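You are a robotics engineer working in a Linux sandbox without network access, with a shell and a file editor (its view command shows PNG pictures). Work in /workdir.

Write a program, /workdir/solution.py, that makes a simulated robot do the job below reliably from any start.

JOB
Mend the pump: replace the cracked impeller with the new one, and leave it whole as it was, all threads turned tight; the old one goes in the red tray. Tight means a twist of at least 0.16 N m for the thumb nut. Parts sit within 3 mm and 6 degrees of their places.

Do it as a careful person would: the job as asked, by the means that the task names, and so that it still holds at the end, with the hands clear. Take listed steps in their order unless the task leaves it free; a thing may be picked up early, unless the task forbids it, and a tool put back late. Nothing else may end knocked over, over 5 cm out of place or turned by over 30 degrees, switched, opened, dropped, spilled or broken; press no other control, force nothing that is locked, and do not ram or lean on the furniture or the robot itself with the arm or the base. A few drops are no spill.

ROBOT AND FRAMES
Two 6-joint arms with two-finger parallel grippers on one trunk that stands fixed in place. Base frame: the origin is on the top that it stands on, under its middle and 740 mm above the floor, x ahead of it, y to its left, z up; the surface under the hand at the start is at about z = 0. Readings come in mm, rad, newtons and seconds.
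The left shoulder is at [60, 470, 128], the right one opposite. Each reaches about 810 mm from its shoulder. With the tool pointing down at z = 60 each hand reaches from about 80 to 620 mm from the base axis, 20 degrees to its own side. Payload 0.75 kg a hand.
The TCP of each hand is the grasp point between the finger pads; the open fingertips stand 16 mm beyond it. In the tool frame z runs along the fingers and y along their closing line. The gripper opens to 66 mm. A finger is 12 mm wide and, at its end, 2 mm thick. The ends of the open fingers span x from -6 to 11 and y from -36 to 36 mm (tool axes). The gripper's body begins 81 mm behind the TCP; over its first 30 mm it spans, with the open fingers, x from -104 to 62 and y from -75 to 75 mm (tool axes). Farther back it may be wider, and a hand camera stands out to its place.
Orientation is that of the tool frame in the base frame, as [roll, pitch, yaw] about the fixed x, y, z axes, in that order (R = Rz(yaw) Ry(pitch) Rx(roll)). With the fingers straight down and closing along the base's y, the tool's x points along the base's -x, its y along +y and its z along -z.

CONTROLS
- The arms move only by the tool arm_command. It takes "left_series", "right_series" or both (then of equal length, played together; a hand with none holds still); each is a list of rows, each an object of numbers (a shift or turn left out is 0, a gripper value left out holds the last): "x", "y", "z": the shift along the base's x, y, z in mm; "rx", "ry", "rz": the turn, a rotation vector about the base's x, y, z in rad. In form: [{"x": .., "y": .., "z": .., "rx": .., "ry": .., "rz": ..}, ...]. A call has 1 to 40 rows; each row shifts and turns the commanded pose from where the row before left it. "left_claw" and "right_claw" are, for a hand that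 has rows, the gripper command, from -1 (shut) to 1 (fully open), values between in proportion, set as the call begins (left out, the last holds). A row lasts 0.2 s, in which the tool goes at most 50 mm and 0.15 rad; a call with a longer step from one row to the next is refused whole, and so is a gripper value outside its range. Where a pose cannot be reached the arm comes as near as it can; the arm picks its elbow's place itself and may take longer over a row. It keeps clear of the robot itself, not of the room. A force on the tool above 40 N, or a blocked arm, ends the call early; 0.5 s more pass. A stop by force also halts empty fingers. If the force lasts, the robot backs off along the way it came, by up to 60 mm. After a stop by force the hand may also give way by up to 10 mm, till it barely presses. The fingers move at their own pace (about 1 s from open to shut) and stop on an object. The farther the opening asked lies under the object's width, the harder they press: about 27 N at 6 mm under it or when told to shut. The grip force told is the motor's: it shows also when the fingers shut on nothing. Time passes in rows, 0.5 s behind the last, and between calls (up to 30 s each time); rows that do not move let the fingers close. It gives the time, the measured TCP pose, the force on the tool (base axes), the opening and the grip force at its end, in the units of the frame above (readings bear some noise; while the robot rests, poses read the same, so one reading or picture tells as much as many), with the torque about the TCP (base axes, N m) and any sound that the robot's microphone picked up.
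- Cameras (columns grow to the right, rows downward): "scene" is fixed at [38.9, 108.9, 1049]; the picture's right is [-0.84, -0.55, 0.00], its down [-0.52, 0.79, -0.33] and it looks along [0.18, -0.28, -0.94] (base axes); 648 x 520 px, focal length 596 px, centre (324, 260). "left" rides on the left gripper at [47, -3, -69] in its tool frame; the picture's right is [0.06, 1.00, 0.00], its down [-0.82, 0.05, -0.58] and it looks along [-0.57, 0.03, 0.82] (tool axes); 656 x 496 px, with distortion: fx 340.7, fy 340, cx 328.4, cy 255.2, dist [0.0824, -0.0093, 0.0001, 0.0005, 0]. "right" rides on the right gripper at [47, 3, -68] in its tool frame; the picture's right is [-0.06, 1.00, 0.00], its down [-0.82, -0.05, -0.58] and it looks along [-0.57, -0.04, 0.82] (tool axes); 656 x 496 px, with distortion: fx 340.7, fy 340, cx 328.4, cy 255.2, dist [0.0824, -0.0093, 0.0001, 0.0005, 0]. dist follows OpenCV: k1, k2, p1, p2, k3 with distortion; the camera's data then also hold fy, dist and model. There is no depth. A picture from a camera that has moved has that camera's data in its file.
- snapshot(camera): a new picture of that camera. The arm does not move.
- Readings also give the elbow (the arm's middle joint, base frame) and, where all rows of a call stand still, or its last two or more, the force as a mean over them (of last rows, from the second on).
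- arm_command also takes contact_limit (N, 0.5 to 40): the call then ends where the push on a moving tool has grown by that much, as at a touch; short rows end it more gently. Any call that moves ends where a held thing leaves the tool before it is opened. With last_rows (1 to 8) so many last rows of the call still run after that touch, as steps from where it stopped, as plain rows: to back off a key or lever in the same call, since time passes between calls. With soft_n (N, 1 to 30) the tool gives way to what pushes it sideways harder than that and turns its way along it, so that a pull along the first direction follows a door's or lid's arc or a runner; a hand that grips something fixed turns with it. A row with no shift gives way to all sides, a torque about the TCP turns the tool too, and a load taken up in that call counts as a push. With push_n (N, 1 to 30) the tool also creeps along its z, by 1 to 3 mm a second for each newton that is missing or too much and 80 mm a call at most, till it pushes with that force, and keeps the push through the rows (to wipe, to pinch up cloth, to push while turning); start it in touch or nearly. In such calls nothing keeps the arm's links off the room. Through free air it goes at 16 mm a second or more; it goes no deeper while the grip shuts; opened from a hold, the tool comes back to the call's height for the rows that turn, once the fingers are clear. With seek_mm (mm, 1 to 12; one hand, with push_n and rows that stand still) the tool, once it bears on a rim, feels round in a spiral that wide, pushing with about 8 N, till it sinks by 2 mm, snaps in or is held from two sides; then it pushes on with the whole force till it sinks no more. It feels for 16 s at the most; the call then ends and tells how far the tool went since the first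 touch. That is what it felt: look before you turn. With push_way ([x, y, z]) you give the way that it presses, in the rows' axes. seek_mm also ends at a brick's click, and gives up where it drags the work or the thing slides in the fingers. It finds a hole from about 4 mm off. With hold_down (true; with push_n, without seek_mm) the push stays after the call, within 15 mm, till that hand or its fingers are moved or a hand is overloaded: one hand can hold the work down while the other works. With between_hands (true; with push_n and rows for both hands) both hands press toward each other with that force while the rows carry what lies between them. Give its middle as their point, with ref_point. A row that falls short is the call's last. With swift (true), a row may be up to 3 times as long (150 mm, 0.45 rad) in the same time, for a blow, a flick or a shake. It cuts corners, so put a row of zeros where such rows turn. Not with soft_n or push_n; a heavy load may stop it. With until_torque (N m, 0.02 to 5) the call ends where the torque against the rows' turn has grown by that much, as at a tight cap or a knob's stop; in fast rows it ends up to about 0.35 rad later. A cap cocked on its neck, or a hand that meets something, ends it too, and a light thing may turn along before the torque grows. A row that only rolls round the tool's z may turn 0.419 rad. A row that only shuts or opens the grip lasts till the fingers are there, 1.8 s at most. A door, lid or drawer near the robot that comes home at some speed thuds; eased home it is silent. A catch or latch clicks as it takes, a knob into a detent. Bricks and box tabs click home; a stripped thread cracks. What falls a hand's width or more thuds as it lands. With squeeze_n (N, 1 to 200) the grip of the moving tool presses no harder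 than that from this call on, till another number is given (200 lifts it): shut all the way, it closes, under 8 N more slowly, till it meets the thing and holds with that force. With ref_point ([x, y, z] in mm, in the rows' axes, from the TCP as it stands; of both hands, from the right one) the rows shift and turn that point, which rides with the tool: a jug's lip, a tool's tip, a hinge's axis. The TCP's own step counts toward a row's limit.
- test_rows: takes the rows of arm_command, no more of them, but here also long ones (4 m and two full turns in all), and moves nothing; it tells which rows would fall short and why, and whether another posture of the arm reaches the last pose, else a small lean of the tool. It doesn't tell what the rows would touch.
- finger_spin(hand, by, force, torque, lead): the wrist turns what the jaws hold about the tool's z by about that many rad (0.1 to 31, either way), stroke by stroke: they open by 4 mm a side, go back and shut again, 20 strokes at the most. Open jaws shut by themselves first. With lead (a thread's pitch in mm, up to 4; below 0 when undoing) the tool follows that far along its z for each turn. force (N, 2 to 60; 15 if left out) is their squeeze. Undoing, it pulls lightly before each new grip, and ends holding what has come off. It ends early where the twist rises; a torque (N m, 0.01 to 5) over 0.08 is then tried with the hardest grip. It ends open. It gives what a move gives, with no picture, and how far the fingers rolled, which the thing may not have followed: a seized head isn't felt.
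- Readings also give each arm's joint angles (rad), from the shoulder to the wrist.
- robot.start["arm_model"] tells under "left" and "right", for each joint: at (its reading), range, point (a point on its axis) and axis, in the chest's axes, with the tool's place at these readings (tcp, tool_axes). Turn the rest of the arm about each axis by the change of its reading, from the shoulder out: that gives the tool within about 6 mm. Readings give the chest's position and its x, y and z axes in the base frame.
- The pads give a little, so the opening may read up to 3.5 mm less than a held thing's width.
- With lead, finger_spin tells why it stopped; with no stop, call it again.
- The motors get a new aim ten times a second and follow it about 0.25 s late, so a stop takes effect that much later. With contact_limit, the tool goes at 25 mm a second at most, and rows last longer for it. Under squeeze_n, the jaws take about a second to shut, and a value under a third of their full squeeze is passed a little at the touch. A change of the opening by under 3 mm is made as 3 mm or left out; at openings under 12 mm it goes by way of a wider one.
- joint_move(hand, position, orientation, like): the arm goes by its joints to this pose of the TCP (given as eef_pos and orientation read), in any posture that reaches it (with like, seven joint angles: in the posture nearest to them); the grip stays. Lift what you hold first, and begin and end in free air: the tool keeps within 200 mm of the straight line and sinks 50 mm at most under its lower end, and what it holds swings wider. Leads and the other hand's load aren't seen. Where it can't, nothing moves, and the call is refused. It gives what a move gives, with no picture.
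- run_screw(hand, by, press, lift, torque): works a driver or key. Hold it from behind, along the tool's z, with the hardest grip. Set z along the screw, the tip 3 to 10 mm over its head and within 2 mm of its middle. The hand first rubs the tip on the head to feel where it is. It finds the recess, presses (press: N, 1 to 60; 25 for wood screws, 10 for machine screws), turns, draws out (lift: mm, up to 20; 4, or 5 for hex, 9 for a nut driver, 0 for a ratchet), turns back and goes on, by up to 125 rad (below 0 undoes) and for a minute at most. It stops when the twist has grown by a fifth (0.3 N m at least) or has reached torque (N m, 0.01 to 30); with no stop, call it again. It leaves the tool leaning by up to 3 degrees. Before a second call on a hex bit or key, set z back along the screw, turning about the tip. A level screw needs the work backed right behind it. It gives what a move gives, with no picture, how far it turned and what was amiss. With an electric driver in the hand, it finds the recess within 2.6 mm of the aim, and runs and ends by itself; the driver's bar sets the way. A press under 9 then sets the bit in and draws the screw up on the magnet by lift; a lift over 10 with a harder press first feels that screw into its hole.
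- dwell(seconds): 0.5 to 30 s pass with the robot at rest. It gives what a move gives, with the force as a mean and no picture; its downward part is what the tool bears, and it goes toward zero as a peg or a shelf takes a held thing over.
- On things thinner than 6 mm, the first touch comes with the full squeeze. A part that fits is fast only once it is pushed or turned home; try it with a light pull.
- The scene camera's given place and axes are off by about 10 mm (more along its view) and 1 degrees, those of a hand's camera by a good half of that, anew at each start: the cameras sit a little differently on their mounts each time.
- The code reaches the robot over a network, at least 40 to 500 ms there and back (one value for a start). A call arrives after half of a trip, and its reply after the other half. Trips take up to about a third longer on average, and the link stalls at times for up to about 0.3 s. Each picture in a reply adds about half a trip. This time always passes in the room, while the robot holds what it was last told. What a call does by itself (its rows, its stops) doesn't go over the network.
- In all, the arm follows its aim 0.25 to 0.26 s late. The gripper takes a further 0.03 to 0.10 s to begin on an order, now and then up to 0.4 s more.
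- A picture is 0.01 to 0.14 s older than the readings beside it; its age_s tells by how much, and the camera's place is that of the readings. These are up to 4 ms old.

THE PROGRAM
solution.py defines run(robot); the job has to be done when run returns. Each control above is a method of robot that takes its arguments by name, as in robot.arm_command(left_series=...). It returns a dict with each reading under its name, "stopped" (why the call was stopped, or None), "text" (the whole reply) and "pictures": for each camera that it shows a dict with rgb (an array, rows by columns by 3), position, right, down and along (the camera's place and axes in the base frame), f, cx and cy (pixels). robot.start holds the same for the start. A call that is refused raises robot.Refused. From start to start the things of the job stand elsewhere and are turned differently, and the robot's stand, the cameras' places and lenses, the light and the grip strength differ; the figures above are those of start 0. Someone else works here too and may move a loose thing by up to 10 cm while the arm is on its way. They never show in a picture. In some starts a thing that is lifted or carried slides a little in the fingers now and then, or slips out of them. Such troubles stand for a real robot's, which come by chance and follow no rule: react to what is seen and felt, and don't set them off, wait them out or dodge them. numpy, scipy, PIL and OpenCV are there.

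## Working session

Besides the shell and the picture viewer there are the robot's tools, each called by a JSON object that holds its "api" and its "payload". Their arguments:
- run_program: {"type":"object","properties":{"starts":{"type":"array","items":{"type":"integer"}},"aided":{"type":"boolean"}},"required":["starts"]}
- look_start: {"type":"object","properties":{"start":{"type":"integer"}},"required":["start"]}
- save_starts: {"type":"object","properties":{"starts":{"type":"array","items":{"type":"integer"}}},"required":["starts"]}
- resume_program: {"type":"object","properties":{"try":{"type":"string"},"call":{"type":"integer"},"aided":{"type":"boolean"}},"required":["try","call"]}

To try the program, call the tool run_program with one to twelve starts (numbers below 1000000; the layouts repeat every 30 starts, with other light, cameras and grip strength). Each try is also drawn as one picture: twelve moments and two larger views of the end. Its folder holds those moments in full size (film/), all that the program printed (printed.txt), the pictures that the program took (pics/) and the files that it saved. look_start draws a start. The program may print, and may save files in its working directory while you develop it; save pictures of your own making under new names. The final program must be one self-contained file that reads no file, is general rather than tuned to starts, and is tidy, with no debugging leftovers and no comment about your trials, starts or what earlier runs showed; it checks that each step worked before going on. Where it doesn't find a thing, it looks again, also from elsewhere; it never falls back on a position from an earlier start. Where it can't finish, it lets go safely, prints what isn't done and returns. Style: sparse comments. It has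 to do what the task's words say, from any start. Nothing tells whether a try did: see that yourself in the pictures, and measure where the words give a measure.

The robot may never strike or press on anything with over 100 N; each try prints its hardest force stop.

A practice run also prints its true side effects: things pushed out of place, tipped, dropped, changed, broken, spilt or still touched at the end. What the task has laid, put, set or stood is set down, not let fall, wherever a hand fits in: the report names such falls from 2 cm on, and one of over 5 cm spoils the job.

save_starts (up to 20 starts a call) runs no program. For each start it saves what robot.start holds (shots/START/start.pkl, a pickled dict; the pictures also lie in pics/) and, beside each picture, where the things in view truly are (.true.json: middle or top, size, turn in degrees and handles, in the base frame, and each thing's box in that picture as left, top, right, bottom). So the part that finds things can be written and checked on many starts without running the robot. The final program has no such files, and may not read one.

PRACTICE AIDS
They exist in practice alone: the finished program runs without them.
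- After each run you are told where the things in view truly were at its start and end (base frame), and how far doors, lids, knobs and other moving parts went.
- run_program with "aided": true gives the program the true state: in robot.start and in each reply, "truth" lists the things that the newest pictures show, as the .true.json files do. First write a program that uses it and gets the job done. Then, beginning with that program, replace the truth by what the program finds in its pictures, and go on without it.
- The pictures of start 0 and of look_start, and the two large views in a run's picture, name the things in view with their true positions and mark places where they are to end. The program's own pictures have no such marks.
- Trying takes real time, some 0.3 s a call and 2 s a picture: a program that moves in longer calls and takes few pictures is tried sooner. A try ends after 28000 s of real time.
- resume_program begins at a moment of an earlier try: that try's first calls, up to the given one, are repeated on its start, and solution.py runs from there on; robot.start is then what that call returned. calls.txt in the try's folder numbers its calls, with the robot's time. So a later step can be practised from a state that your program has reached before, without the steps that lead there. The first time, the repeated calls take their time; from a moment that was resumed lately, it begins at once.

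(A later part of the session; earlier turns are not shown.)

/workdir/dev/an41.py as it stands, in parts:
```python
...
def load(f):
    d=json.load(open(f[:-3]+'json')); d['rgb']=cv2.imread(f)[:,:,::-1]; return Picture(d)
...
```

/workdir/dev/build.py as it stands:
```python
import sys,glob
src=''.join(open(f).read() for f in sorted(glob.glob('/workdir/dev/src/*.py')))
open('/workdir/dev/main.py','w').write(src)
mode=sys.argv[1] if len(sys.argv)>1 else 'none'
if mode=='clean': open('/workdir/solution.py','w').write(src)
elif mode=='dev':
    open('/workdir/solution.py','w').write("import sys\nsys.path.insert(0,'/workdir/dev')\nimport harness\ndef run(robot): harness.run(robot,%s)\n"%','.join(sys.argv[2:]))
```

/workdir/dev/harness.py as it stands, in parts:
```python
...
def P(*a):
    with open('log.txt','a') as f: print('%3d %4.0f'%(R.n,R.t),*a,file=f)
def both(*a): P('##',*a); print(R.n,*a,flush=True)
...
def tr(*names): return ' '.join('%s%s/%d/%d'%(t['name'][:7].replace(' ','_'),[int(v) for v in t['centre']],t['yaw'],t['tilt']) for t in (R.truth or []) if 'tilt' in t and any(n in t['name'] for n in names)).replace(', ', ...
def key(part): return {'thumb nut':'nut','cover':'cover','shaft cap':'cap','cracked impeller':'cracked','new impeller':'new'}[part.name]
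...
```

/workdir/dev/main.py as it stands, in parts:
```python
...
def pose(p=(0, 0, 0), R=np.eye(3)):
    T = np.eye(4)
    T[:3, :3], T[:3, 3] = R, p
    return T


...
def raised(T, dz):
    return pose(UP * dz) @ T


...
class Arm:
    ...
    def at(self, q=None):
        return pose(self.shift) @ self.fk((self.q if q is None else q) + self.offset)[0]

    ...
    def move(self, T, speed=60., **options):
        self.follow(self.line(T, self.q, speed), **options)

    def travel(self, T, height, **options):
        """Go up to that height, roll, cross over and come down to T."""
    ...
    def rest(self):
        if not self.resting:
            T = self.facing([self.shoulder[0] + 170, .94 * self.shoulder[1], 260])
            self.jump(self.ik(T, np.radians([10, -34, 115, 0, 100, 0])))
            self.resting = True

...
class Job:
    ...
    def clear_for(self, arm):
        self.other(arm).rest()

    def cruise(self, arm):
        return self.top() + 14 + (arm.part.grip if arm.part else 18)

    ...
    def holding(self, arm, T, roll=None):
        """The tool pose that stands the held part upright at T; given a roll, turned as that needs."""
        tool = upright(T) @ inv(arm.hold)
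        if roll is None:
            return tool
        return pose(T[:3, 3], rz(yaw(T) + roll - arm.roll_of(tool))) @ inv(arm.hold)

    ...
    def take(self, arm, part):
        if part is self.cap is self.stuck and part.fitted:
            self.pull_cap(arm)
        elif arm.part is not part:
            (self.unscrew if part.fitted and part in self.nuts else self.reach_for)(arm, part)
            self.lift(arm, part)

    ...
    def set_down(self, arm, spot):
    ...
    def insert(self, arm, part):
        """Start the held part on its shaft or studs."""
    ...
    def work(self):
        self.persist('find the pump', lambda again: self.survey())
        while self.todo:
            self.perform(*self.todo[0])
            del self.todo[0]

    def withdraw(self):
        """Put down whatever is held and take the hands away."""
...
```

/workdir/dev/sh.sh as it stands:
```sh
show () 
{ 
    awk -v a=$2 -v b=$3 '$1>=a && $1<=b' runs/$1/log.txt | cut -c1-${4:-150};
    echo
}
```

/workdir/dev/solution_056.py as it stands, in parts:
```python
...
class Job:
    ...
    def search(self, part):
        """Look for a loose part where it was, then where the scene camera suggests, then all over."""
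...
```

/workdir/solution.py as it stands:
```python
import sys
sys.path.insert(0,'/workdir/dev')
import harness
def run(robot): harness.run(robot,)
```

{"api": "run_program", "payload": {"starts": [144,145]}}

```text
start 144: the program ran to its end; ended at 688 s after 420 calls; force stops 0; side effects: none; picture: runs/059_start144/film.png
truly, at the start (base frame, mm): drain pump middle [171.0, 94.0, 49.0], turned -54.0 degrees; new impeller middle [179.0, 280.0, 20.0], turned 161.0 degrees; pump cover middle [166.0, 91.0, 100.0], turned -54.0 degrees; shaft cap middle [166.0, 91.0, 96.0], turned -54.0 degrees; thumb nut middle [136.0, 133.0, 93.0], turned -54.0 degrees; thumb nut middle [197.0, 49.0, 93.0], turned -54.0 degrees; red tray top [225.0, -221.0, 4.0], turned -81.0 degrees; small red t-shirt middle [396.0, 254.0, 11.0], its own corners (two of the hem, then the upper outer ends) [[505.0, 281.0, 12.0], [505.0, 207.0, 8.0], [426.0, 188.0, 9.0], [424.0, 319.0, 11.0]], the middle of its top edge [508.0, 259.0, 8.0], 27% lying open; red tray middle [225.0, -221.0, 7.0], turned -81.0 degrees; pump leaflet middle [550.0, -120.0, 133.0], turned -90.0 degrees; spares tray middle [179.0, 280.0, 7.0], turned -109.0 degrees
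truly, at the end (base frame, mm): drain pump middle [166.0, 92.0, 49.0], turned -57.0 degrees; new impeller middle [161.0, 90.0, 73.0], turned 120.0 degrees; pump cover middle [161.0, 89.0, 100.0], turned -57.0 degrees; shaft cap middle [162.0, 89.0, 96.0], turned -58.0 degrees; thumb nut middle [134.0, 133.0, 93.0], turned -179.0 degrees; thumb nut middle [190.0, 46.0, 93.0], turned -149.0 degrees; cracked impeller middle [222.0, -222.0, 20.0], turned -80.0 degrees; red tray top [225.0, -221.0, 4.0], turned -81.0 degrees; spares tray middle [179.0, 280.0, 7.0], turned -109.0 degrees; red tray middle [225.0, -221.0, 7.0], turned -81.0 degrees; small red t-shirt middle [396.0, 254.0, 11.0], its own corners (two of the hem, then the upper outer ends) [[505.0, 281.0, 12.0], [505.0, 207.0, 8.0], [426.0, 188.0, 9.0], [424.0, 319.0, 11.0]], the middle of its top edge [508.0, 259.0, 8.0], 27% lying open
336 Thumb nut tightened with 0.37 N m.
415 Thumb nut tightened with 0.31 N m.
420 end; real 1383 s, pictures 101 todo 0

start 145: the program ran to its end; ended at 715 s after 457 calls; force stops 0; side effects: none; picture: runs/059_start145/film.png
truly, at the start (base frame, mm): drain pump middle [309.0, 40.0, 49.0], turned -93.0 degrees; new impeller middle [272.0, 253.0, 20.0], turned -175.0 degrees; pump cover middle [304.0, 40.0, 100.0], turned -93.0 degrees; shaft cap middle [304.0, 40.0, 96.0], turned -93.0 degrees; thumb nut middle [307.0, 92.0, 93.0], turned -93.0 degrees; thumb nut middle [301.0, -12.0, 93.0], turned -93.0 degrees; red tray top [279.0, -134.0, 4.0], turned -67.0 degrees; spares tray middle [272.0, 253.0, 7.0], turned -85.0 degrees; red tray middle [279.0, -134.0, 7.0], turned -67.0 degrees; small red t-shirt middle [446.0, 254.0,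 11.0], its own corners (two of the hem, then the upper outer ends) [[555.0, 281.0, 12.0], [555.0, 207.0, 8.0], [476.0, 188.0, 9.0], [474.0, 319.0, 11.0]], the middle of its top edge [558.0, 259.0, 8.0], 27% lying open; pump leaflet middle [600.0, -120.0, 133.0], turned -90.0 degrees
truly, at the end (base frame, mm): drain pump middle [322.0, 34.0, 49.0], turned -88.0 degrees; pump cover middle [318.0, 34.0, 100.0], turned -88.0 degrees; shaft cap middle [317.0, 34.0, 96.0], turned -87.0 degrees; thumb nut middle [315.0, 86.0, 93.0], turned 145.0 degrees; thumb nut middle [319.0, -18.0, 93.0], turned 163.0 degrees; cracked impeller middle [280.0, -132.0, 20.0], turned -95.0 degrees; red tray top [279.0, -134.0, 4.0], turned -67.0 degrees; spares tray middle [272.0, 253.0, 7.0], turned -85.0 degrees; small red t-shirt middle [446.0, 254.0, 11.0], its own corners (two of the hem, then the upper outer ends) [[555.0, 281.0, 12.0], [555.0, 207.0, 8.0], [476.0, 188.0, 9.0], [474.0, 319.0, 11.0]], the middle of its top edge [558.0, 259.0, 8.0], 27% lying open; red tray middle [279.0, -134.0, 7.0], turned -67.0 degrees
367 Thumb nut tightened with 0.36 N m.
452 Thumb nut tightened with 0.32 N m.
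457 end; real 1414 s, pictures 102 todo 0
```

```bash
cd /workdir && cp dev/solution_056.py solution.py; grep -h "calibrate\|##" runs/059_start14*/log.txt | cut -c1-130; python - <<'E'
import re
for r in('059_start144','059_start145'):
    last=None; step=''
    for l in open('/workdir/runs/%s/log.txt'%r):
        if '==' in l: step=l[9:].strip()
        m=re.search(r'drain_p\[(-?\d+),(-?\d+),\d+\]/(-?\d+)',l)
        if m:
            v=list(map(int,m.groups()))
            if last and max(abs(a-b) for a,b in zip(v,last))>1: print(r,l[:4],step,last,v)
            last=v
    z=[float(re.search(r'\[ *(\S+) +(\S+) +(\S+?) *\]',l).group(3)) for l in open('/workdir/runs/%s/log.txt'%r) if ' look ' in l]
    print(min(z),max(z))
E
```

```text
  5    8    calibrate left 1.00 [ 43.3  -4.1 -74.9] [-35.   -0.1  86.7] offset [0. 0. 0. 0. 0. 0.]
  7   12    calibrate left 1.00 [ 43.3  -4.1 -74.9] [-35.   -0.1  86.7] offset [ 0.  -0.1 -0.1  0.2  0.5  0. ]
  9   16    calibrate left 1.00 [ 43.3  -4.1 -75. ] [-35.   -0.1  86.7] offset [-0.   0.5 -0.7  0.2  0.4 -0.7]
 12   24    calibrate right 1.00 [ 60.3   1.  -75.6] [-34.5  -0.   93.5] offset [0. 0. 0. 0. 0. 0.]
 14   28    calibrate right 1.00 [ 60.2   1.  -75.7] [-34.5  -0.   93.5] offset [ 0.  -0.5 -0.1  2.8  0.5 -0.6]
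 16   31    calibrate right 1.00 [ 60.2   1.  -75.7] [-34.4  -0.   93.5] offset [-0.  -0.5 -0.1  3.1  0.7  1.3]
336  555 ## Thumb nut tightened with 0.37 N m.
415  681 ## Thumb nut tightened with 0.31 N m.
420  688 ## end; real 1383 s, pictures 101 todo 0
  5    9    calibrate left 1.00 [ 34.6  -4.7 -58.6] [-35.5   0.2  86.5] offset [0. 0. 0. 0. 0. 0.]
  7   13    calibrate left 1.00 [ 34.7  -4.8 -58.6] [-35.5   0.3  86.5] offset [ 0.  -0.5  0.3 -0.2  2.1  0. ]
  9   16    calibrate left 1.00 [ 34.7  -4.8 -58.6] [-35.5   0.3  86.5] offset [-0.   0.  -0.4 -0.1  2.2 -2.1]
 12   24    calibrate right 1.00 [ 44.6   6.9 -68.4] [-35.4   0.3  92.9] offset [0. 0. 0. 0. 0. 0.]
 14   28    calibrate right 1.00 [ 44.7   6.7 -68.4] [-35.4   0.4  92.8] offset [ 0.  -0.1 -0.2  0.9 -0.4 -0.2]
 16   32    calibrate right 1.00 [ 44.7   6.6 -68.4] [-35.4   0.4  92.8] offset [-0.   0.1 -0.7  1.3 -0.1  4. ]
367  578 ## Thumb nut tightened with 0.36 N m.
452  708 ## Thumb nut tightened with 0.32 N m.
457  715 ## end; real 1414 s, pictures 102 todo 0
-2.0 1.3
-1.7 0.3
```

```bash
cd /workdir && python - <<'E'
import re
for r in('059_start144','059_start145'):
    last={}; step=''
    for l in open('/workdir/runs/%s/log.txt'%r):
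        if '==' in l: step=l[9:].strip()
        m=re.search(r'look (.) sc (\S+) \[ *(\S+) +(\S+) +(\S+?) *\] yaw (\S+)',l)
        if m:
            v=[float(m.group(i)) for i in(3,4,6)]; a=m.group(1)
            if a in last and max(abs(x-y) for x,y in zip(v,last[a]))>2: print(r,l[:4],a,step,last[a],v)
            last[a]=v
E
grep -n "spot\|==" runs/059_start145/log.txt
```

```text
059_start144   7  l  [167.0, 94.8, -52.9] [167.1, 90.9, -53.8]
059_start144   9  l  [167.1, 90.9, -53.8] [169.1, 83.7, -54.5]
059_start144  14  r  [157.7, 91.8, -53.2] [154.4, 91.0, -51.5]
059_start144  16  r  [154.4, 91.0, -51.5] [156.8, 95.9, -52.0]
059_start144  43  l == take off thumb nut [167.1, 84.1, -54.9] [164.2, 83.7, -57.2]
059_start144  68  l == take off thumb nut [164.4, 83.9, -57.6] [164.6, 88.6, -57.7]
059_start144 103  l == take off thumb nut [164.0, 88.7, -57.6] [163.6, 91.6, -57.9]
059_start144 156  r == discard cracked impeller [156.8, 95.9, -52.0] [163.7, 84.0, -55.0]
059_start145   7  l  [299.6, 43.6, -90.8] [298.1, 41.5, -92.8]
059_start145   9  l  [298.1, 41.5, -92.8] [300.2, 36.2, -93.4]
059_start145  14  r  [305.3, 40.1, -96.4] [300.4, 42.9, -92.0]
059_start145  16  r  [300.4, 42.9, -92.0] [303.3, 45.8, -92.4]
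059_start145  67  r == take off thumb nut [303.3, 45.8, -92.4] [302.4, 38.0, -89.9]
059_start145  96  r == take off thumb nut [305.0, 36.4, -90.1] [306.9, 33.5, -88.7]
059_start145 102  r == take off thumb nut [306.9, 33.5, -88.7] [308.1, 30.6, -85.4]
059_start145 122  l == take off cover [303.5, 39.7, -91.0] [308.2, 33.8, -86.0]
059_start145 383  r == fit thumb nut [308.0, 29.9, -85.7] [314.0, 29.8, -89.3]
24: 16   32 == take off thumb nut
74: 56  115   spot [164. 132.]
84: 64  129 == take off thumb nut
137:111  219   spot [ 116. -176.]
147:119  235 == take off cover
163:130  254   spot [312. 428.]
173:138  269 == take off shaft cap
190:148  284   spot [ 96. 188.]
200:156  297 == discard cracked impeller
231:179  331 == fit new impeller
269:210  368 == fit shaft cap
308:248  409 == fit cover
343:277  445 == fit thumb nut
439:371  582 == fit thumb nut
```

View /workdir/runs/059_start145/film.png

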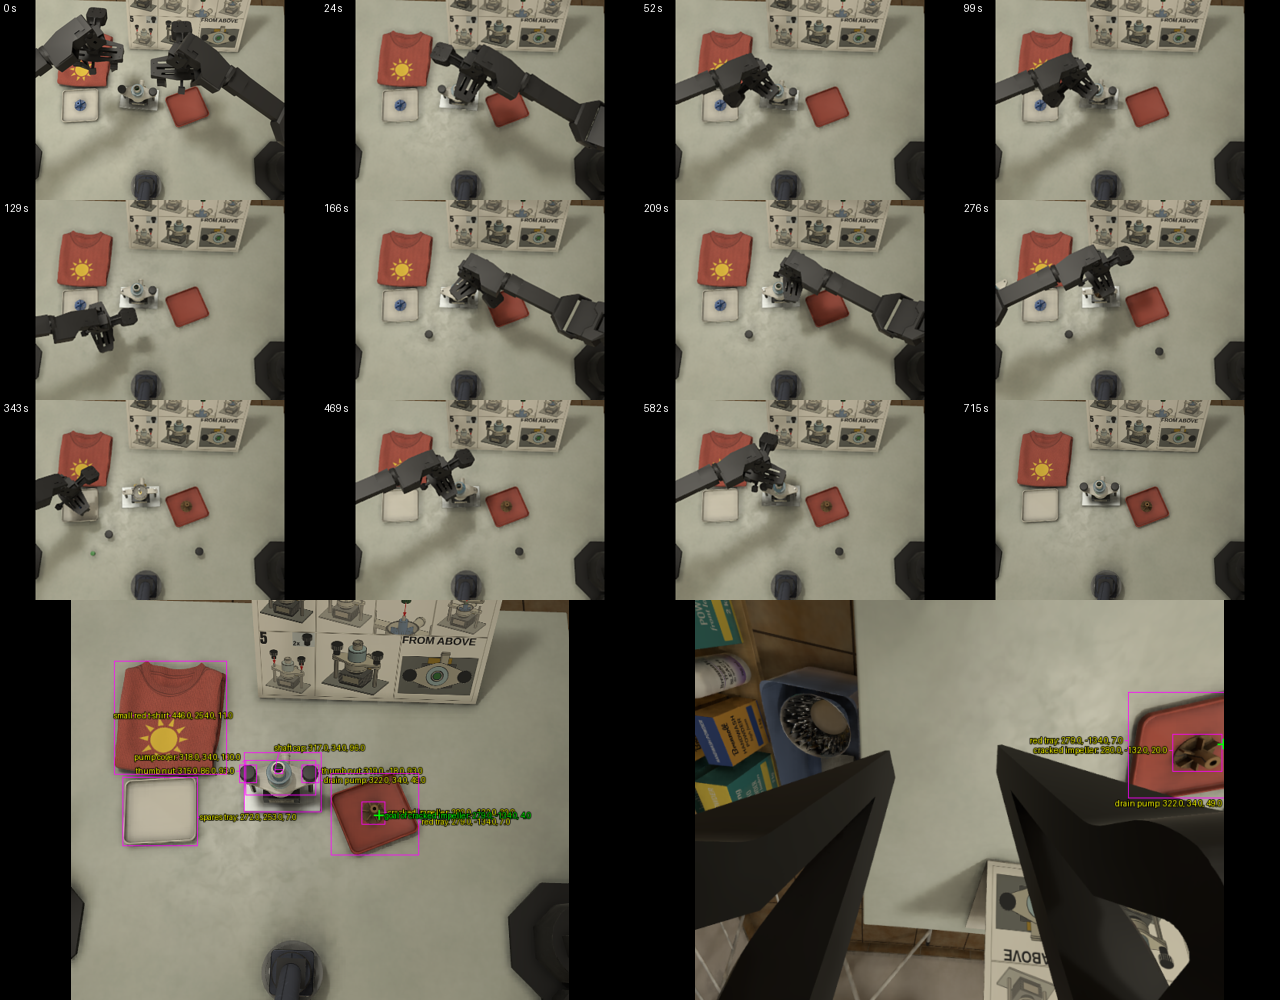

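```bash
cd /workdir/dev && cat > x7.py <<'E'
import json
plan=json.load(open('/workdir/dev/plan.json'))
for name,r,az,roll in plan['puts']:
    part={'n0':job.nuts[0],'n1':job.nuts[1],'cap':job.cap,'new':job.new,'cover':job.cover}[name]
    P('== put',name)
    spot=pose([r*np.cos(np.radians(az)),r*np.sin(np.radians(az)),0])
    arm=job.arms[az<0]; was=part.T
    try:
        job.clear_for(arm); job.take(arm,part)
        arm.travel(job.holding(arm,raised(spot,40),roll),job.cruise(arm))
        job.set_down(arm,spot)
    except Trouble as e: both('setup',e)
    arm.move(raised(arm.at(),80)); arm.rest(); part.T=was
    both('put',name,spot[:2,3],tr(key(part)))
job.work()
job.withdraw()
E
grep -n "match thumb nut" ../runs/059_start145/log.txt | head -3; python - <<'E'
import sys,pickle;sys.path.insert(0,'/workdir/dev')
from harness import *
j=pickle.load(open('/workdir/runs/059_start145/state210.pkl','rb')); print([p.T[:2,3] for p in j.nuts])
E
echo '{"puts":[["cap",95,35,1.57],["n0",100,-5,-1.3],["n1",98,62,0]]}' > plan.json; ls ../runs/059_start145/*.pkl
```

```text
83: 64  129    match thumb nut [163.6 132.6   0.1] yaw 97 tilt 0 sc 0.78 share 0.99 
146:119  235    match thumb nut [ 116.7 -175.9    2. ] yaw 129 tilt 0 sc 0.89 share 0.98 
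346:279  450    match thumb nut [161.5 135.9  -0.8] yaw 97 tilt 0 sc 0.81 share 0.98 
[array([163.6, 132.6]), array([ 116.7, -175.9])]
../runs/059_start145/looks.pkl
../runs/059_start145/moves.pkl
../runs/059_start145/state119.pkl
../runs/059_start145/state138.pkl
../runs/059_start145/state156.pkl
../runs/059_start145/state16.pkl
../runs/059_start145/state179.pkl
../runs/059_start145/state210.pkl
../runs/059_start145/state248.pkl
../runs/059_start145/state277.pkl
../runs/059_start145/state371.pkl
../runs/059_start145/state457.pkl
../runs/059_start145/state64.pkl
```

```bash
cd /workdir/dev && echo '{"puts":[["cap",97,15,1.3],["n0",105,65,0],["n1",105,-55,0]]}' > plan.json && python build.py dev resume=\'059_start145\' n=210 script=\'x7.py\' && cat ../solution.py && sed -n 208,214p ../runs/059_start145/calls.txt | cut -c1-100
```

```text
import sys
sys.path.insert(0,'/workdir/dev')
import harness
def run(robot): harness.run(robot,resume='059_start145',n=210,script='x7.py')
208 365.9 s arm_command
209 367.5 s arm_command
210 367.6 s snapshot
211 371.8 s arm_command
212 371.8 s snapshot
213 374.0 s arm_command
214 376.2 s arm_command
```

{"api": "resume_program", "payload": {"try": "059_start145", "call": 210, "aided": true}}

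```text
start 145: the program ran to its end; ended at 1003 s after 413 calls; force stops 0; side effects: none; picture: runs/060_start145/film.png
truly, at the start (base frame, mm): drain pump middle [309.0, 40.0, 49.0], turned -93.0 degrees; new impeller middle [272.0, 253.0, 20.0], turned -175.0 degrees; pump cover middle [304.0, 40.0, 100.0], turned -93.0 degrees; shaft cap middle [304.0, 40.0, 96.0], turned -93.0 degrees; thumb nut middle [307.0, 92.0, 93.0], turned -93.0 degrees; thumb nut middle [301.0, -12.0, 93.0], turned -93.0 degrees; red tray top [279.0, -134.0, 4.0], turned -67.0 degrees; spares tray middle [272.0, 253.0, 7.0], turned -85.0 degrees; red tray middle [279.0, -134.0, 7.0], turned -67.0 degrees; small red t-shirt middle [446.0, 254.0, 11.0], its own corners (two of the hem, then the upper outer ends) [[555.0, 281.0, 12.0], [555.0, 207.0, 8.0], [476.0, 188.0, 9.0], [474.0, 319.0, 11.0]], the middle of its top edge [558.0, 259.0, 8.0], 27% lying open; pump leaflet middle [600.0, -120.0, 133.0], turned -90.0 degrees
truly, at the end (base frame, mm): drain pump middle [329.0, 26.0, 49.0], turned -94.0 degrees; pump cover middle [325.0, 25.0, 100.0], turned -94.0 degrees; shaft cap middle [324.0, 26.0, 96.0], turned -21.0 degrees; thumb nut middle [327.0, 78.0, 93.0], turned 149.0 degrees; thumb nut middle [320.0, -26.0, 93.0], turned 118.0 degrees; cracked impeller middle [280.0, -132.0, 20.0], turned -95.0 degrees; red tray top [279.0, -134.0, 4.0], turned -67.0 degrees; spares tray middle [272.0, 253.0, 7.0], turned -85.0 degrees; small red t-shirt middle [446.0, 254.0, 11.0], its own corners (two of the hem, then the upper outer ends) [[555.0, 281.0, 12.0], [555.0, 207.0, 8.0], [476.0, 188.0, 9.0], [474.0, 319.0, 11.0]], the middle of its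 top edge [558.0, 259.0, 8.0], 27% lying open; red tray middle [279.0, -134.0, 7.0], turned -67.0 degrees
228 put cap [93.7 25.1] shaft_c[97,27,7]/-36/0
246 put n0 [44.4 95.2] thumb_n[49,97,16]/151/0 thumb_n[118,-175,16]/-157/0
265 put n1 [ 60.2 -86. ] thumb_n[49,97,16]/151/0 thumb_n[64,-83,16]/-147/0
267 Trouble: the shaft cap is not where it was.
347 Trouble: the thumb nut is not where it was.
443 Thumb nut tightened with 0.32 N m.
450 Trouble: the thumb nut is not where it was.
464 Trouble: the thumb nut is not where it was.
618 Thumb nut tightened with 0.32 N m.
623 end; real 1383 s, pictures 95 todo 0
```

```bash
cd /workdir && cp dev/solution_056.py solution.py; . dev/sh.sh; show 060_start145 265 300 140; show 060_start145 448 530 140 | grep -v "settle\|dip\|check_hold"; python - <<'E'
import re
for r in('060_start145',):
    last=None; step=''
    for l in open('/workdir/runs/%s/log.txt'%r):
        if '==' in l: step=l[9:].strip()
        m=re.search(r'drain_p\[(-?\d+),(-?\d+),\d+\]/(-?\d+)',l)
        if m:
            v=list(map(int,m.groups()))
            if last and max(abs(a-b) for a,b in zip(v,last))>1: print(r,l[:4],step,last,v)
            last=v
E
```

```text
265  459 ## put n1 [ 60.2 -86. ] thumb_n[49,97,16]/151/0 thumb_n[64,-83,16]/-147/0
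265  459 == fit shaft cap
265  459   approach
266  464    travel [ 96.6 187.7  95.2] err [ 0.1  0.4 -1.4  0.2 -0.  -0.1] push 1.6
267  464    match shaft cap NONE shaft_c[97,27,7]/-36/0
267  464    match shaft cap NONE shaft_c[97,27,7]/-36/0
267  464 ## Trouble: the shaft cap is not where it was.
267  464   recover
267  464   back_off
269  467    move [ 96.4 187.3 127.8] err [ 0.6  0.4 -1.4  0.4 -0.1 -0. ] push -1.7
269  467   find_pump
270  470    travel [281.7  77.1 250. ] err [-0.3  1.1  2.7 -0.2  0.1  0.4] push -1.7
271  470    look l sc 0.83 [306.6  32.4  -0.5] yaw -86.0 tilt 0.4 tcp [282.   75.9 247.4] drain_p[316,35,49]/-86/0
271  470   check_seat
272  473    travel [306.1  33.3 165.5] err [-0.6  0.4  1.7 -0.2 -0.2 -0.3] push -1.2
273  473    look l sc 0.89 [306.1  33.5  -0.2] yaw -86.2 tilt 0.0 tcp [306.7  32.9 163.8] drain_p[316,35,49]/-86/0
273  473    measure shaft cap sc 0.89 None believed 0.00 shaft_c[97,27,7]/-36/0
273  473   search
274  477    travel [ 92.2 221.4 170. ] err [-2.6 -2.3 -3.   0.6  0.2 -0.2] push -0.2
275  477    match shaft cap NONE shaft_c[97,27,7]/-36/0
275  477    match shaft cap [92.3 20.2 -1. ] yaw -109 tilt 0 sc 1.00 share 0.76 shaft_c[97,27,7]/-36/0
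275  477   stand_up
276  480    travel [125.   63.1 127.8] err [ 1.7  1.   3.6 -0.5 -0.1 -0.3] push -0.3
277  480    match shaft cap [92.1 23.9 11.6] yaw 6 tilt 180 sc 1.00 share 0.83 shaft_c[97,27,7]/-36/0
277  480   shift
278  484    travel [138.4  35.9 112. ] err [ 0.2 -0.7  3.4 -0.  -0.1  0.1] push 2.2
279  484    match shaft cap [90.3 24.2 -1.4] yaw -109 tilt 0 sc 1.00 share 0.89 shaft_c[97,27,7]/-36/0
280  489    move [105.   28.   44.6] err [ 0.2  0.   1.6  0.1 -0.2  0. ] push 1.5
281  489    match shaft cap [90.8 24.4 -0.9] yaw -109 tilt 0 sc 0.89 share 0.91 shaft_c[97,27,7]/-36/0
282  492    move [95.  25.5 22.6] err [-0.6  0.3  0.1  0.1 -0.2 -0. ] push 1.7
285  500    travel [428.1 396.3  62.3] err [-1.  -0.7 -1.  -0.2  0.2 -0.1] push 1.7
286  502    move [428.1 396.3  30.3] err [-0.4 -0.8  0.1 -0.3  0.   0.1] push 1.6
287  504    move [428.1 396.3  21.3] err [-0.5  0.4 -1.5 -0.   0.2 -0.1] push 6.3
290  508    move [429.1 417.4  68.2] err [ 0.8  1.   0.4 -0.1 -0.   0.2] push -2.8
291  512    travel [411.8 394.7  85. ] err [ 0.9  0.1  0.7  0.1 -0.5 -0.1] push -1.4
292  512    match shaft cap [429.6 391.8  12.9] yaw 120 tilt 180 sc 0.91 share 0.85 shaft_c[432,392,7]/36/0
292  512   approach
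293  515    travel [429.6 391.8  95.7] err [ 0.8 -0.4  0.6 -0.2 -0.2 -0. ] push 2.3
294  515    match shaft cap [429.3 392.2  -0.5] yaw -35 tilt 0 sc 0.88 share 0.84 shaft_c[432,392,7]/36/0
294  515    roomy 0
295  517    move [429.3 392.2  45.5] err [-0.1  1.  -0.5  0.1  0.1  0.1] push 0.8
296  519    move [429.3 392.2  21.5] err [0.2 0.1 0.  0.1 0.1 0.2] push 2.0
297  519    match shaft cap [429.1 392.2   0.4] yaw -35 tilt 0 sc 0.89 share 0.89 shaft_c[432,392,7]/36/0
298  520   grip
299  522   lift
300  524    move [428.7 391.6  46.4] err [ 0.2  0.3  0.5 -0.1  0.1 -0. ] push -2.5

448  752   approach
449  756    travel [ 116.7 -175.9  103.5] err [-0.2 -1.5 -0.   0.2  0.1 -0.1] push 1.6
450  756    match thumb nut NONE thumb_n[308,86,93]/157/0 thumb_n[64,-83,16]/-147/0
450  756    match thumb nut NONE thumb_n[308,86,93]/157/0 thumb_n[64,-83,16]/-147/0
450  756 ## Trouble: the thumb nut is not where it was.
450  756   recover
450  756   back_off
452  760    move [ 116.7 -174.1  160.3] err [-0.3 -0.2 -4.  -0.5  0.2 -0.2] push -2.5
452  760   find_pump
453  763    travel [284.7 -11.2 250. ] err [ 0.3  1.3  1.3  0.4 -0.2  0. ] push -4.7
454  763    look r sc 0.73 [309.1  30.    0.2] yaw -85.6 tilt 0.5 tcp [284.3 -12.7 248.6] drain_p[317,35,49]/-86/0
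454  763   check_seat
455  766    travel [313.7 -23.1 165.8] err [-0.1 -1.5  0.9 -0.1 -0.3  0.1] push -2.1
456  766    look r sc 0.69 [309.7  29.7  -1.2] yaw -86.2 tilt 0.1 tcp [314.  -21.7 165. ] drain_p[317,35,49]/-86/0
456  766    measure thumb nut sc 0.69 None believed 10.97 thumb_n[308,86,93]/157/0 thumb_n[64,-83,16]/-147/0
456  766   search
457  770    travel [ 110.1 -209.2  170. ] err [-1.2  0.5 -6.  -1.3  0.3  0. ] push 1.3
458  770    match thumb nut NONE thumb_n[308,86,93]/157/0 thumb_n[64,-83,16]/-147/0
458  770    match thumb nut [ 61.3 -85.3  -0.3] yaw 129 tilt 0 sc 0.89 share 0.97 thumb_n[308,86,93]/157/0 thumb_n[64,-83,16]/-147/0
458  770   stand_up
459  773    travel [  64.5 -124.2  160.3] err [ 0.5 -0.4  3.9  0.7  0.1  0. ] push -1.2
460  773    match thumb nut [ 61.  -87.    0.5] yaw 129 tilt 0 sc 0.98 share 0.96 thumb_n[308,86,93]/157/0 thumb_n[64,-83,16]/-147/0
460  773   shift
461  777    travel [  88.5 -126.1  125.1] err [ 1.2  0.2  0.6  0.  -0.1  0. ] push 1.9
462  777    match thumb nut [ 60.9 -85.9   1.6] yaw 129 tilt 0 sc 0.97 share 0.98 thumb_n[308,86,93]/157/0 thumb_n[64,-83,16]/-147/0
463  782    move [ 69.6 -98.4  58.6] err [-0.2  0.1  1.4  0.2 -0.2  0.4] push 2.3
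464  782    match thumb nut NONE thumb_n[308,86,93]/157/0 thumb_n[-10,-90,16]/-146/0
464  782    match thumb nut NONE thumb_n[308,86,93]/157/0 thumb_n[-10,-90,16]/-146/0
464  782 ## Trouble: the thumb nut is not where it was.
464  782   recover
464  782   back_off
466  787    move [ 69.8 -98.7 160.3] err [-0.5 -0.4 -2.7 -0.5  0.4 -0.1] push -2.7
466  787   find_pump
467  791    travel [287.4 -15.1 250. ] err [-0.8 -1.   2.6  0.2 -0.2 -0.1] push -3.6
468  791    look r sc 0.74 [309.9  29.2   0.4] yaw -85.8 tilt 0.5 tcp [288.2 -14.4 247.4] drain_p[317,35,49]/-86/0
468  791   check_seat
469  794    travel [313.8 -24.1 165.9] err [-0.  -0.3 -0.9 -0.2  0.1 -0. ] push -1.7
470  794    look r sc 0.69 [310.   28.9  -1. ] yaw -86.4 tilt 0.1 tcp [314.  -23.9 166.9] drain_p[317,35,49]/-86/0
470  794    measure thumb nut sc 0.69 None believed 10.97 thumb_n[308,86,93]/157/0 thumb_n[-10,-90,16]/-146/0
470  794   search
471  798    travel [  63.1 -125.   170. ] err [-1.2  0.4 -0.9 -0.5  0.3 -0. ] push 1.8
472  798    match thumb nut NONE thumb_n[308,86,93]/157/0 thumb_n[-10,-90,16]/-146/0
472  798    match thumb nut [-11.2 -94.3   0.3] yaw 129 tilt 0 sc 0.92 share 0.99 thumb_n[308,86,93]/157/0 thumb_n[-10,-90,16]/-146/0
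472  798   stand_up
473  800    travel [  -6.3 -139.9  160.3] err [ 0.4 -1.2  1.   0.3 -0.3  0.4] push -0.9
474  800    match thumb nut [-12.2 -95.1   0.7] yaw 129 tilt 0 sc 0.93 share 0.97 thumb_n[308,86,93]/157/0 thumb_n[-10,-90,16]/-146/0
474  800   shift
475  804    travel [ -18.4 -142.5  125.3] err [ 1.1  0.1 -0.1  0.1  0.3 -0.2] push 1.4
476  804    match thumb nut [-12.3 -93.5   1.4] yaw 129 tilt 0 sc 0.77 share 0.98 thumb_n[308,86,93]/157/0 thumb_n[-10,-90,16]/-146/0
477  809    move [ -14.4 -108.7   58.4] err [ 1.9 -1.5 -1.2 -0.4 -0.  -0.3] push 1.0
479  810    match thumb nut [-12.5 -93.7   0.5] yaw 129 tilt 1 sc 0.88 share 0.99 thumb_n[308,86,93]/157/0 thumb_n[-10,-90,16]/-146/0
480  812    move [-13.2 -98.1  35. ] err [ 1.3  0.3 -0.5  0.  -0.1 -0.1] push 0.8
483  822    travel [ 423.7 -364.    75.2] err [ 0.7  1.8 -0.5 -0.  -0.1  0.2] push 1.7
484  824    move [ 423.7 -364.    43.2] err [-0.4 -0.6  0.9  0.  -0.1  0.2] push 0.9
485  825    move [ 423.7 -364.    34.2] err [-2.5 -1.  -3.8 -0.2  0.7 -0.2] push 10.2
488  830    move [ 404.1 -362.7   82.9] err [ 0.4  0.9 -1.6 -0.2  0.3 -0.2] push -1.0
489  833    travel [ 415.  -369.4   85. ] err [ 0.3  0.2  2.  -0.   0.  -0.2] push -0.9
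490  833    match thumb nut [ 431.4 -363.8    2.3] yaw 46 tilt 0 sc 0.91 share 0.98 thumb_n[308,86,93]/157/0 thumb_n[428,-358,16]/131/0
490  833   approach
491  836    travel [ 431.3 -363.8  103.8] err [ 0.2 -0.8  1.2 -0.1 -0.2 -0.3] push 2.4
492  836    match thumb nut [ 431.1 -363.7    1.8] yaw 46 tilt 0 sc 0.93 share 0.98 thumb_n[308,86,93]/157/0 thumb_n[428,-358,16]/131/0
492  836    roomy 0.4
493  839    travel [ 431.1 -363.7  103.3] err [ 0.2  0.2  0.4 -0.   0.1 -0.1] push 0.3
494  839    match thumb nut [ 431.5 -363.5    1.3] yaw 46 tilt 0 sc 0.89 share 0.97 thumb_n[308,86,93]/157/0 thumb_n[428,-358,16]/131/0
495  841    move [ 431.5 -363.5   58.3] err [-1.2  0.5  1.3  0.1 -0.  -0.1] push 2.1
496  843    move [ 431.5 -363.5   34.3] err [ 0.4 -0.3  0.2  0.2 -0.   0.1] push 1.2
497  843    match thumb nut [ 431.3 -363.6    1.9] yaw 46 tilt 0 sc 0.83 share 0.99 thumb_n[308,86,93]/157/0 thumb_n[428,-358,16]/131/0
498  844   grip
499  846   lift
500  847    move [ 431.4 -364.2   58.7] err [ 0.9 -0.6  0.1 -0.1 -0.1  0. ] push -2.3
501  847   insert
502  855    travel [313.3 -23.3 147.3] err [ 1.5 -0.8  5.4  0.4 -0.3  0. ] push -0.1
503  855    look r sc 0.73 [310.4  27.6   0.1] yaw -86.6 tilt 0.0 tcp [311.9 -22.8 141.9] drain_p[317,35,49]/-86/0
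504  856    move [313.3 -24.5 130.5] err [-1.3  0.3  1.8  0.2  0.   0.2] push 1.0
507  858    look r sc 0.78 [310.3  27.4   0.1] yaw -86.6 tilt 0.0 tcp [313.4 -25.2 128.8] drain_p[317,35,49]/-86/0
511  861    look r sc 0.75 [310.6  27.4   0.2] yaw -86.7 tilt 0.0 tcp [313.7 -25.2 124. ] drain_p[317,35,49]/-86/0
512  862    move [313.5 -24.6 133.6] err [-0.1  0.3 -2.3 -0.1  0.3 -0.1] push -1.7
513  862    look r sc 0.70 [310.3  27.2  -0. ] yaw -86.5 tilt 0.0 tcp [313.5 -25.  135.8] drain_p[317,35,49]/-86/0
515  864    look r sc 0.76 [310.3  27.4   0.2] yaw -86.6 tilt 0.0 tcp [313.3 -25.5 129.8] drain_p[317,35,49]/-86/0
519  867    look r sc 0.77 [310.3  27.2   0.4] yaw -86.6 tilt 0.0 tcp [313.6 -26.  124.1] drain_p[317,35,49]/-86/0
520  868    move [313.3 -24.9 133.8] err [ 0.2  0.   2.5  0.2 -0.  -0. ] push -2.5
521  868    look r sc 0.73 [310.4  27.2  -0. ] yaw -86.5 tilt 0.0 tcp [313.1 -24.9 131.2] drain_p[317,35,49]/-86/0
525  872    look r sc 0.79 [310.5  27.7  -0. ] yaw -86.6 tilt 0.0 tcp [312.6 -26.9 130.2] drain_p[317,35,49]/-86/0
530  875    look r sc 0.75 [310.6  27.3   0.2] yaw -86.6 tilt 0.0 tcp [312.9 -25.7 130.5] drain_p[317,35,49]/-86/0

060_start145 565  == fit thumb nut [317, 35, -86] [323, 32, -90]
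060_start145 574  == fit thumb nut [323, 32, -90] [325, 30, -92]
060_start145 598  == fit thumb nut [326, 29, -92] [329, 27, -94]
```

```bash
cd /workdir && . dev/sh.sh; show 060_start145 501 625 135 | grep -v "check_hold" | sed 's/thumb_n\[3[0-9]*,[78][0-9],93\][^ ]* //' | cut -c1-125
```

```text
501  847   insert
502  855    travel [313.3 -23.3 147.3] err [ 1.5 -0.8  5.4  0.4 -0.3  0. ] push -0.1
503  855    look r sc 0.73 [310.4  27.6   0.1] yaw -86.6 tilt 0.0 tcp [311.9 -22.8 141.9] drain_p[317,35,49]/-86/0
504  856    move [313.3 -24.5 130.5] err [-1.3  0.3  1.8  0.2  0.   0.2] push 1.0
506  858    settle 2 [-1.3  0.4  1.8  0.2  0.   0.2] -> [-0.2  0.3  1.8  0.2  0.  -0.1]
507  858    look r sc 0.78 [310.3  27.4   0.1] yaw -86.6 tilt 0.0 tcp [313.4 -25.2 128.8] drain_p[317,35,49]/-86/0
508  859    dip 7.3 z 124.2 push 2.1 op 25.5
509  860    dip 3.0 z 124.1 push 6.8 op 25.5
510  861    dip 3.0 z 124.0 push 8.0 op 25.5
511  861    look r sc 0.75 [310.6  27.4   0.2] yaw -86.7 tilt 0.0 tcp [313.7 -25.2 124. ] drain_p[317,35,49]/-86/0
512  862    move [313.5 -24.6 133.6] err [-0.1  0.3 -2.3 -0.1  0.3 -0.1] push -1.7
513  862    look r sc 0.70 [310.3  27.2  -0. ] yaw -86.5 tilt 0.0 tcp [313.5 -25.  135.8] drain_p[317,35,49]/-86/0
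514  864    settle 1 [-0.2  0.4 -5.4  0.7 -0.1 -0. ] -> [-0.   0.7  0.6  0.2 -0.1 -0.4]
515  864    look r sc 0.76 [310.3  27.4   0.2] yaw -86.6 tilt 0.0 tcp [313.3 -25.5 129.8] drain_p[317,35,49]/-86/0
516  865    dip 8.2 z 124.2 push 1.9 op 25.5
517  866    dip 3.0 z 124.1 push 5.4 op 25.5
518  867    dip 3.0 z 124.1 push 10.9 op 25.5
519  867    look r sc 0.77 [310.3  27.2   0.4] yaw -86.6 tilt 0.0 tcp [313.6 -26.  124.1] drain_p[317,35,49]/-86/0
520  868    move [313.3 -24.9 133.8] err [ 0.2  0.   2.5  0.2 -0.  -0. ] push -2.5
521  868    look r sc 0.73 [310.4  27.2  -0. ] yaw -86.5 tilt 0.0 tcp [313.1 -24.9 131.2] drain_p[317,35,49]/-86/0
524  872    settle 3 [-0.3 -0.9 -0.8  0.9 -0.3 -0. ] -> [0.1 0.6 0.3 0.1 0.  0.2]
525  872    look r sc 0.79 [310.5  27.7  -0. ] yaw -86.6 tilt 0.0 tcp [312.6 -26.9 130.2] drain_p[317,35,49]/-86/0
529  875    settle 4 [ 0.   1.1  0.2 -0.1  0.   0.2] -> [-0.6 -0.3 -0.1 -0.6  0.4 -0.2]
530  875    look r sc 0.75 [310.6  27.3   0.2] yaw -86.6 tilt 0.0 tcp [312.9 -25.7 130.5] drain_p[317,35,49]/-86/0
531  876    dip 8.9 z 125.7 push 0.0 op 25.5
532  877    dip 3.0 z 125.6 push 0.0 op 25.5
533  878    dip 3.0 z 124.0 push 3.4 op 25.5
534  879    dip 3.0 z 124.0 push 6.2 op 25.5
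535  880    dip 3.0 z 123.9 push 8.1 op 25.5
536  880    look r sc 0.78 [310.3  27.3   0.2] yaw -86.6 tilt 0.0 tcp [312.2 -26.1 123.9] drain_p[317,35,49]/-86/0
537  881    move [313.3 -24.8 133.6] err [-0.3  0.1 -3.6 -0.4  0.3 -0. ] push -1.7
538  881    look r sc 0.73 [310.8  27.3   0.1] yaw -86.6 tilt 0.0 tcp [313.6 -24.9 137.3] drain_p[317,35,49]/-86/0
543  886    settle 5 [ 0.9  1.6 -6.8  0.4 -0.1 -0.1] -> [ 0.3 -0.1 -2.5  0.3 -0.3  0. ]
544  886    look r sc 0.67 [310.7  27.    0.1] yaw -86.7 tilt 0.0 tcp [314.4 -23.4 133. ] drain_p[317,35,49]/-86/0
545  888    dip 11.5 z 123.8 push 2.3 op 25.5
546  888    dip 3.0 z 123.6 push 4.0 op 25.5
547  889    dip 3.0 z 121.2 push 2.7 op 25.5
548  890    dip 3.0 z 116.3 push 3.7 op 25.5
549  890    look r sc 0.79 [311.   26.8   0.9] yaw -86.6 tilt 0.1 tcp [313.7 -24.1 116.3] drain_p[317,35,49]/-86/0
550  891    dip 2.1 z 116.2 push 5.3 op 25.5
551  892    dip 2.0 z 116.1 push 6.9 op 25.5
552  894    roll -2.80 at -2.79 twist 0.01 push 6.0 op 25.5
553  895   screw
554  899    roll 2.80 at 2.79 twist -0.06 push 0.1 op 35.6
555  899    look r sc 0.60 [310.6  26.6  -0.7] yaw -87.9 tilt 0.0 tcp [314.1 -24.6 115.1] drain_p[317,35,49]/-86/0
555  899    measure thumb nut sc 0.60 6.27 believed 5.76 thumb_n[315,-18,99]/-6/0
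556  902    settle 1 [-1.4 -0.3  1.   2.5 -0.7  0.1] -> [ 0.5  0.1  0.2  0.5  0.8 -5.8]
557  903   bear_down
559  905    dip 4.8 z 115.0 push 2.2 op 25.2
560  906    dip 3.6 z 115.0 push 6.4 op 25.2
561  907    dip 2.0 z 115.0 push 7.7 op 25.2
562  910    roll -2.80 at -2.78 twist 0.03 push 13.8 op 25.2
564  916    roll 2.80 at 2.78 twist 0.03 push 0.8 op 35.4
565  916    look r sc 0.65 [316.8  23.9  -0.3] yaw -92.3 tilt 0.0 tcp [315.5 -30.7 116.3] drain_p[323,32,49]/-90/0
565  916    measure thumb nut sc 0.65 5.39 believed 4.86 thumb_n[318,-20,98]/54/0
566  917    settle 1 [-1.   2.9 -0.7  1.5  0.9  0.2] -> [ 0.2 -0.2 -0.6  0.4  0.1  2.5]
567  918   bear_down
569  921    dip 5.0 z 116.3 push 3.7 op 25.2
570  922    dip 2.7 z 116.2 push 10.7 op 25.2
571  925    roll -2.80 at -2.79 twist -0.01 push 10.6 op 25.2
573  930    roll 2.80 at 2.78 twist -0.01 push -0.8 op 35.4
574  930    look r sc 0.64 [318.9  22.7  -0.6] yaw -93.8 tilt 0.0 tcp [316.  -30.2 115.7] drain_p[325,30,49]/-92/0
574  930    measure thumb nut sc 0.64 4.55 believed 3.98 thumb_n[318,-22,97]/97/0
574  930   bear_down
576  933    dip 5.0 z 115.9 push 3.7 op 25.2
577  934    dip 2.7 z 115.9 push 8.4 op 25.2
578  937    roll -2.80 at -2.79 twist 0.00 push 4.9 op 25.2
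580  942    roll 2.80 at 2.78 twist 0.03 push -0.8 op 35.4
581  942    look r sc 0.67 [319.3  21.9  -0.7] yaw -93.8 tilt 0.0 tcp [317.1 -30.6 115.6] drain_p[326,29,49]/-92/0
581  942    measure thumb nut sc 0.67 3.66 believed 3.09 thumb_n[319,-23,96]/137/0
581  942   bear_down
583  945    dip 5.0 z 115.8 push 3.1 op 25.2
584  946    dip 3.1 z 115.8 push 3.3 op 25.2
585  947    dip 2.9 z 115.7 push 12.7 op 25.2
586  950    roll -2.80 at -2.79 twist 0.03 push 6.6 op 25.2
588  955    roll 2.80 at 2.78 twist -0.02 push 0.4 op 35.1
589  955    look r sc 0.64 [319.6  21.6  -0.5] yaw -93.4 tilt 0.0 tcp [317.9 -31.3 115.7] drain_p[326,29,49]/-92/0
589  955    measure thumb nut sc 0.64 2.67 believed 2.20 thumb_n[319,-23,96]/178/0
590  957    settle 1 [-1.3  1.2 -3.   1.5  0.1  0.2] -> [-0.2  0.6 -1.3  0.1  0.5 -2.2]
591  958   bear_down
593  961    dip 5.0 z 113.7 push 2.4 op 25.5
594  961    dip 3.5 z 113.7 push 8.7 op 25.5
595  965    roll -2.80 at -2.79 twist 0.02 push 8.1 op 25.5
597  970    roll 2.80 at 2.79 twist 0.00 push -1.6 op 35.6
598  970    look r sc 0.65 [322.3  19.9  -0.5] yaw -95.6 tilt 0.0 tcp [318.1 -33.2 113. ] drain_p[329,27,49]/-94/0
598  970    measure thumb nut sc 0.65 1.78 believed 1.31 thumb_n[320,-25,95]/-145/0
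599  971    settle 1 [-0.9  1.5 -1.2  0.8  0.6  0.2] -> [-0.4  0.6 -1.4  0.6  0.5  0.6]
600  972   bear_down
602  975    dip 4.7 z 113.3 push 6.7 op 25.5
603  975    dip 2.0 z 113.3 push 8.6 op 25.5
604  979    roll -2.60 at -2.59 twist 0.05 push 13.3 op 25.5
606  984    roll 2.80 at 2.79 twist 0.04 push 0.7 op 35.4
607  984    look r sc 0.65 [322.7  18.8  -0.3] yaw -95.9 tilt 0.1 tcp [318.2 -32.7 113.1] drain_p[329,26,49]/-94/0
607  984    measure thumb nut sc 0.65 0.9 believed 0.45 thumb_n[320,-26,94]/-92/0
607  984   tighten
607  984   bear_down
609  987    dip 5.0 z 113.4 push 4.0 op 25.5
610  988    dip 5.0 z 113.4 push 7.1 op 25.5
611  989    dip 3.1 z 113.3 push 11.5 op 25.5
612  990    roll 2.40 at 2.41 twist 0.06 push 9.6 op 25.5
613  991    roll 2.00 at 2.01 twist 0.01 push 9.8 op 25.5
614  992    roll 1.60 at 1.61 twist 0.06 push 9.2 op 25.5
615  993    roll 1.20 at 1.21 twist 0.05 push 9.5 op 25.5
616  994    roll 0.80 at 0.81 twist 0.03 push 11.4 op 25.5
617  995    roll 0.40 at 0.42 twist 0.17 push 13.7 op 25.5
618  996    roll 0.15 at 0.18 twist 0.32 push 13.1 op 25.5
618  996 ## Thumb nut tightened with 0.32 N m.
621 1001    move [317.9 -32.  148.4] err [-0.   0.6 -0.8 -0.   0.1 -0. ] push -2.4
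622 1001    look r sc 0.61 [323.   19.9  -1.1] yaw -94.5 tilt 0.0 tcp [317.9 -32.7 149.3] drain_p[329,26,49]/-94/0
622 1001    measure thumb nut sc 0.61 0.76 believed 0.00 thumb_n[320,-26,93]/118/0
623 1003 ## end; real 1383 s, pictures 95 todo 0
```

```bash
cd /workdir/dev && python build.py clean && cp ../solution.py solution_061.py && rm -rf src_061 && cp -r src src_061 && awk 'length>120' ../solution.py; python -m pyflakes ../solution.py 2>&1 | head
```

```text
python3.13: No module named pyflakes
```

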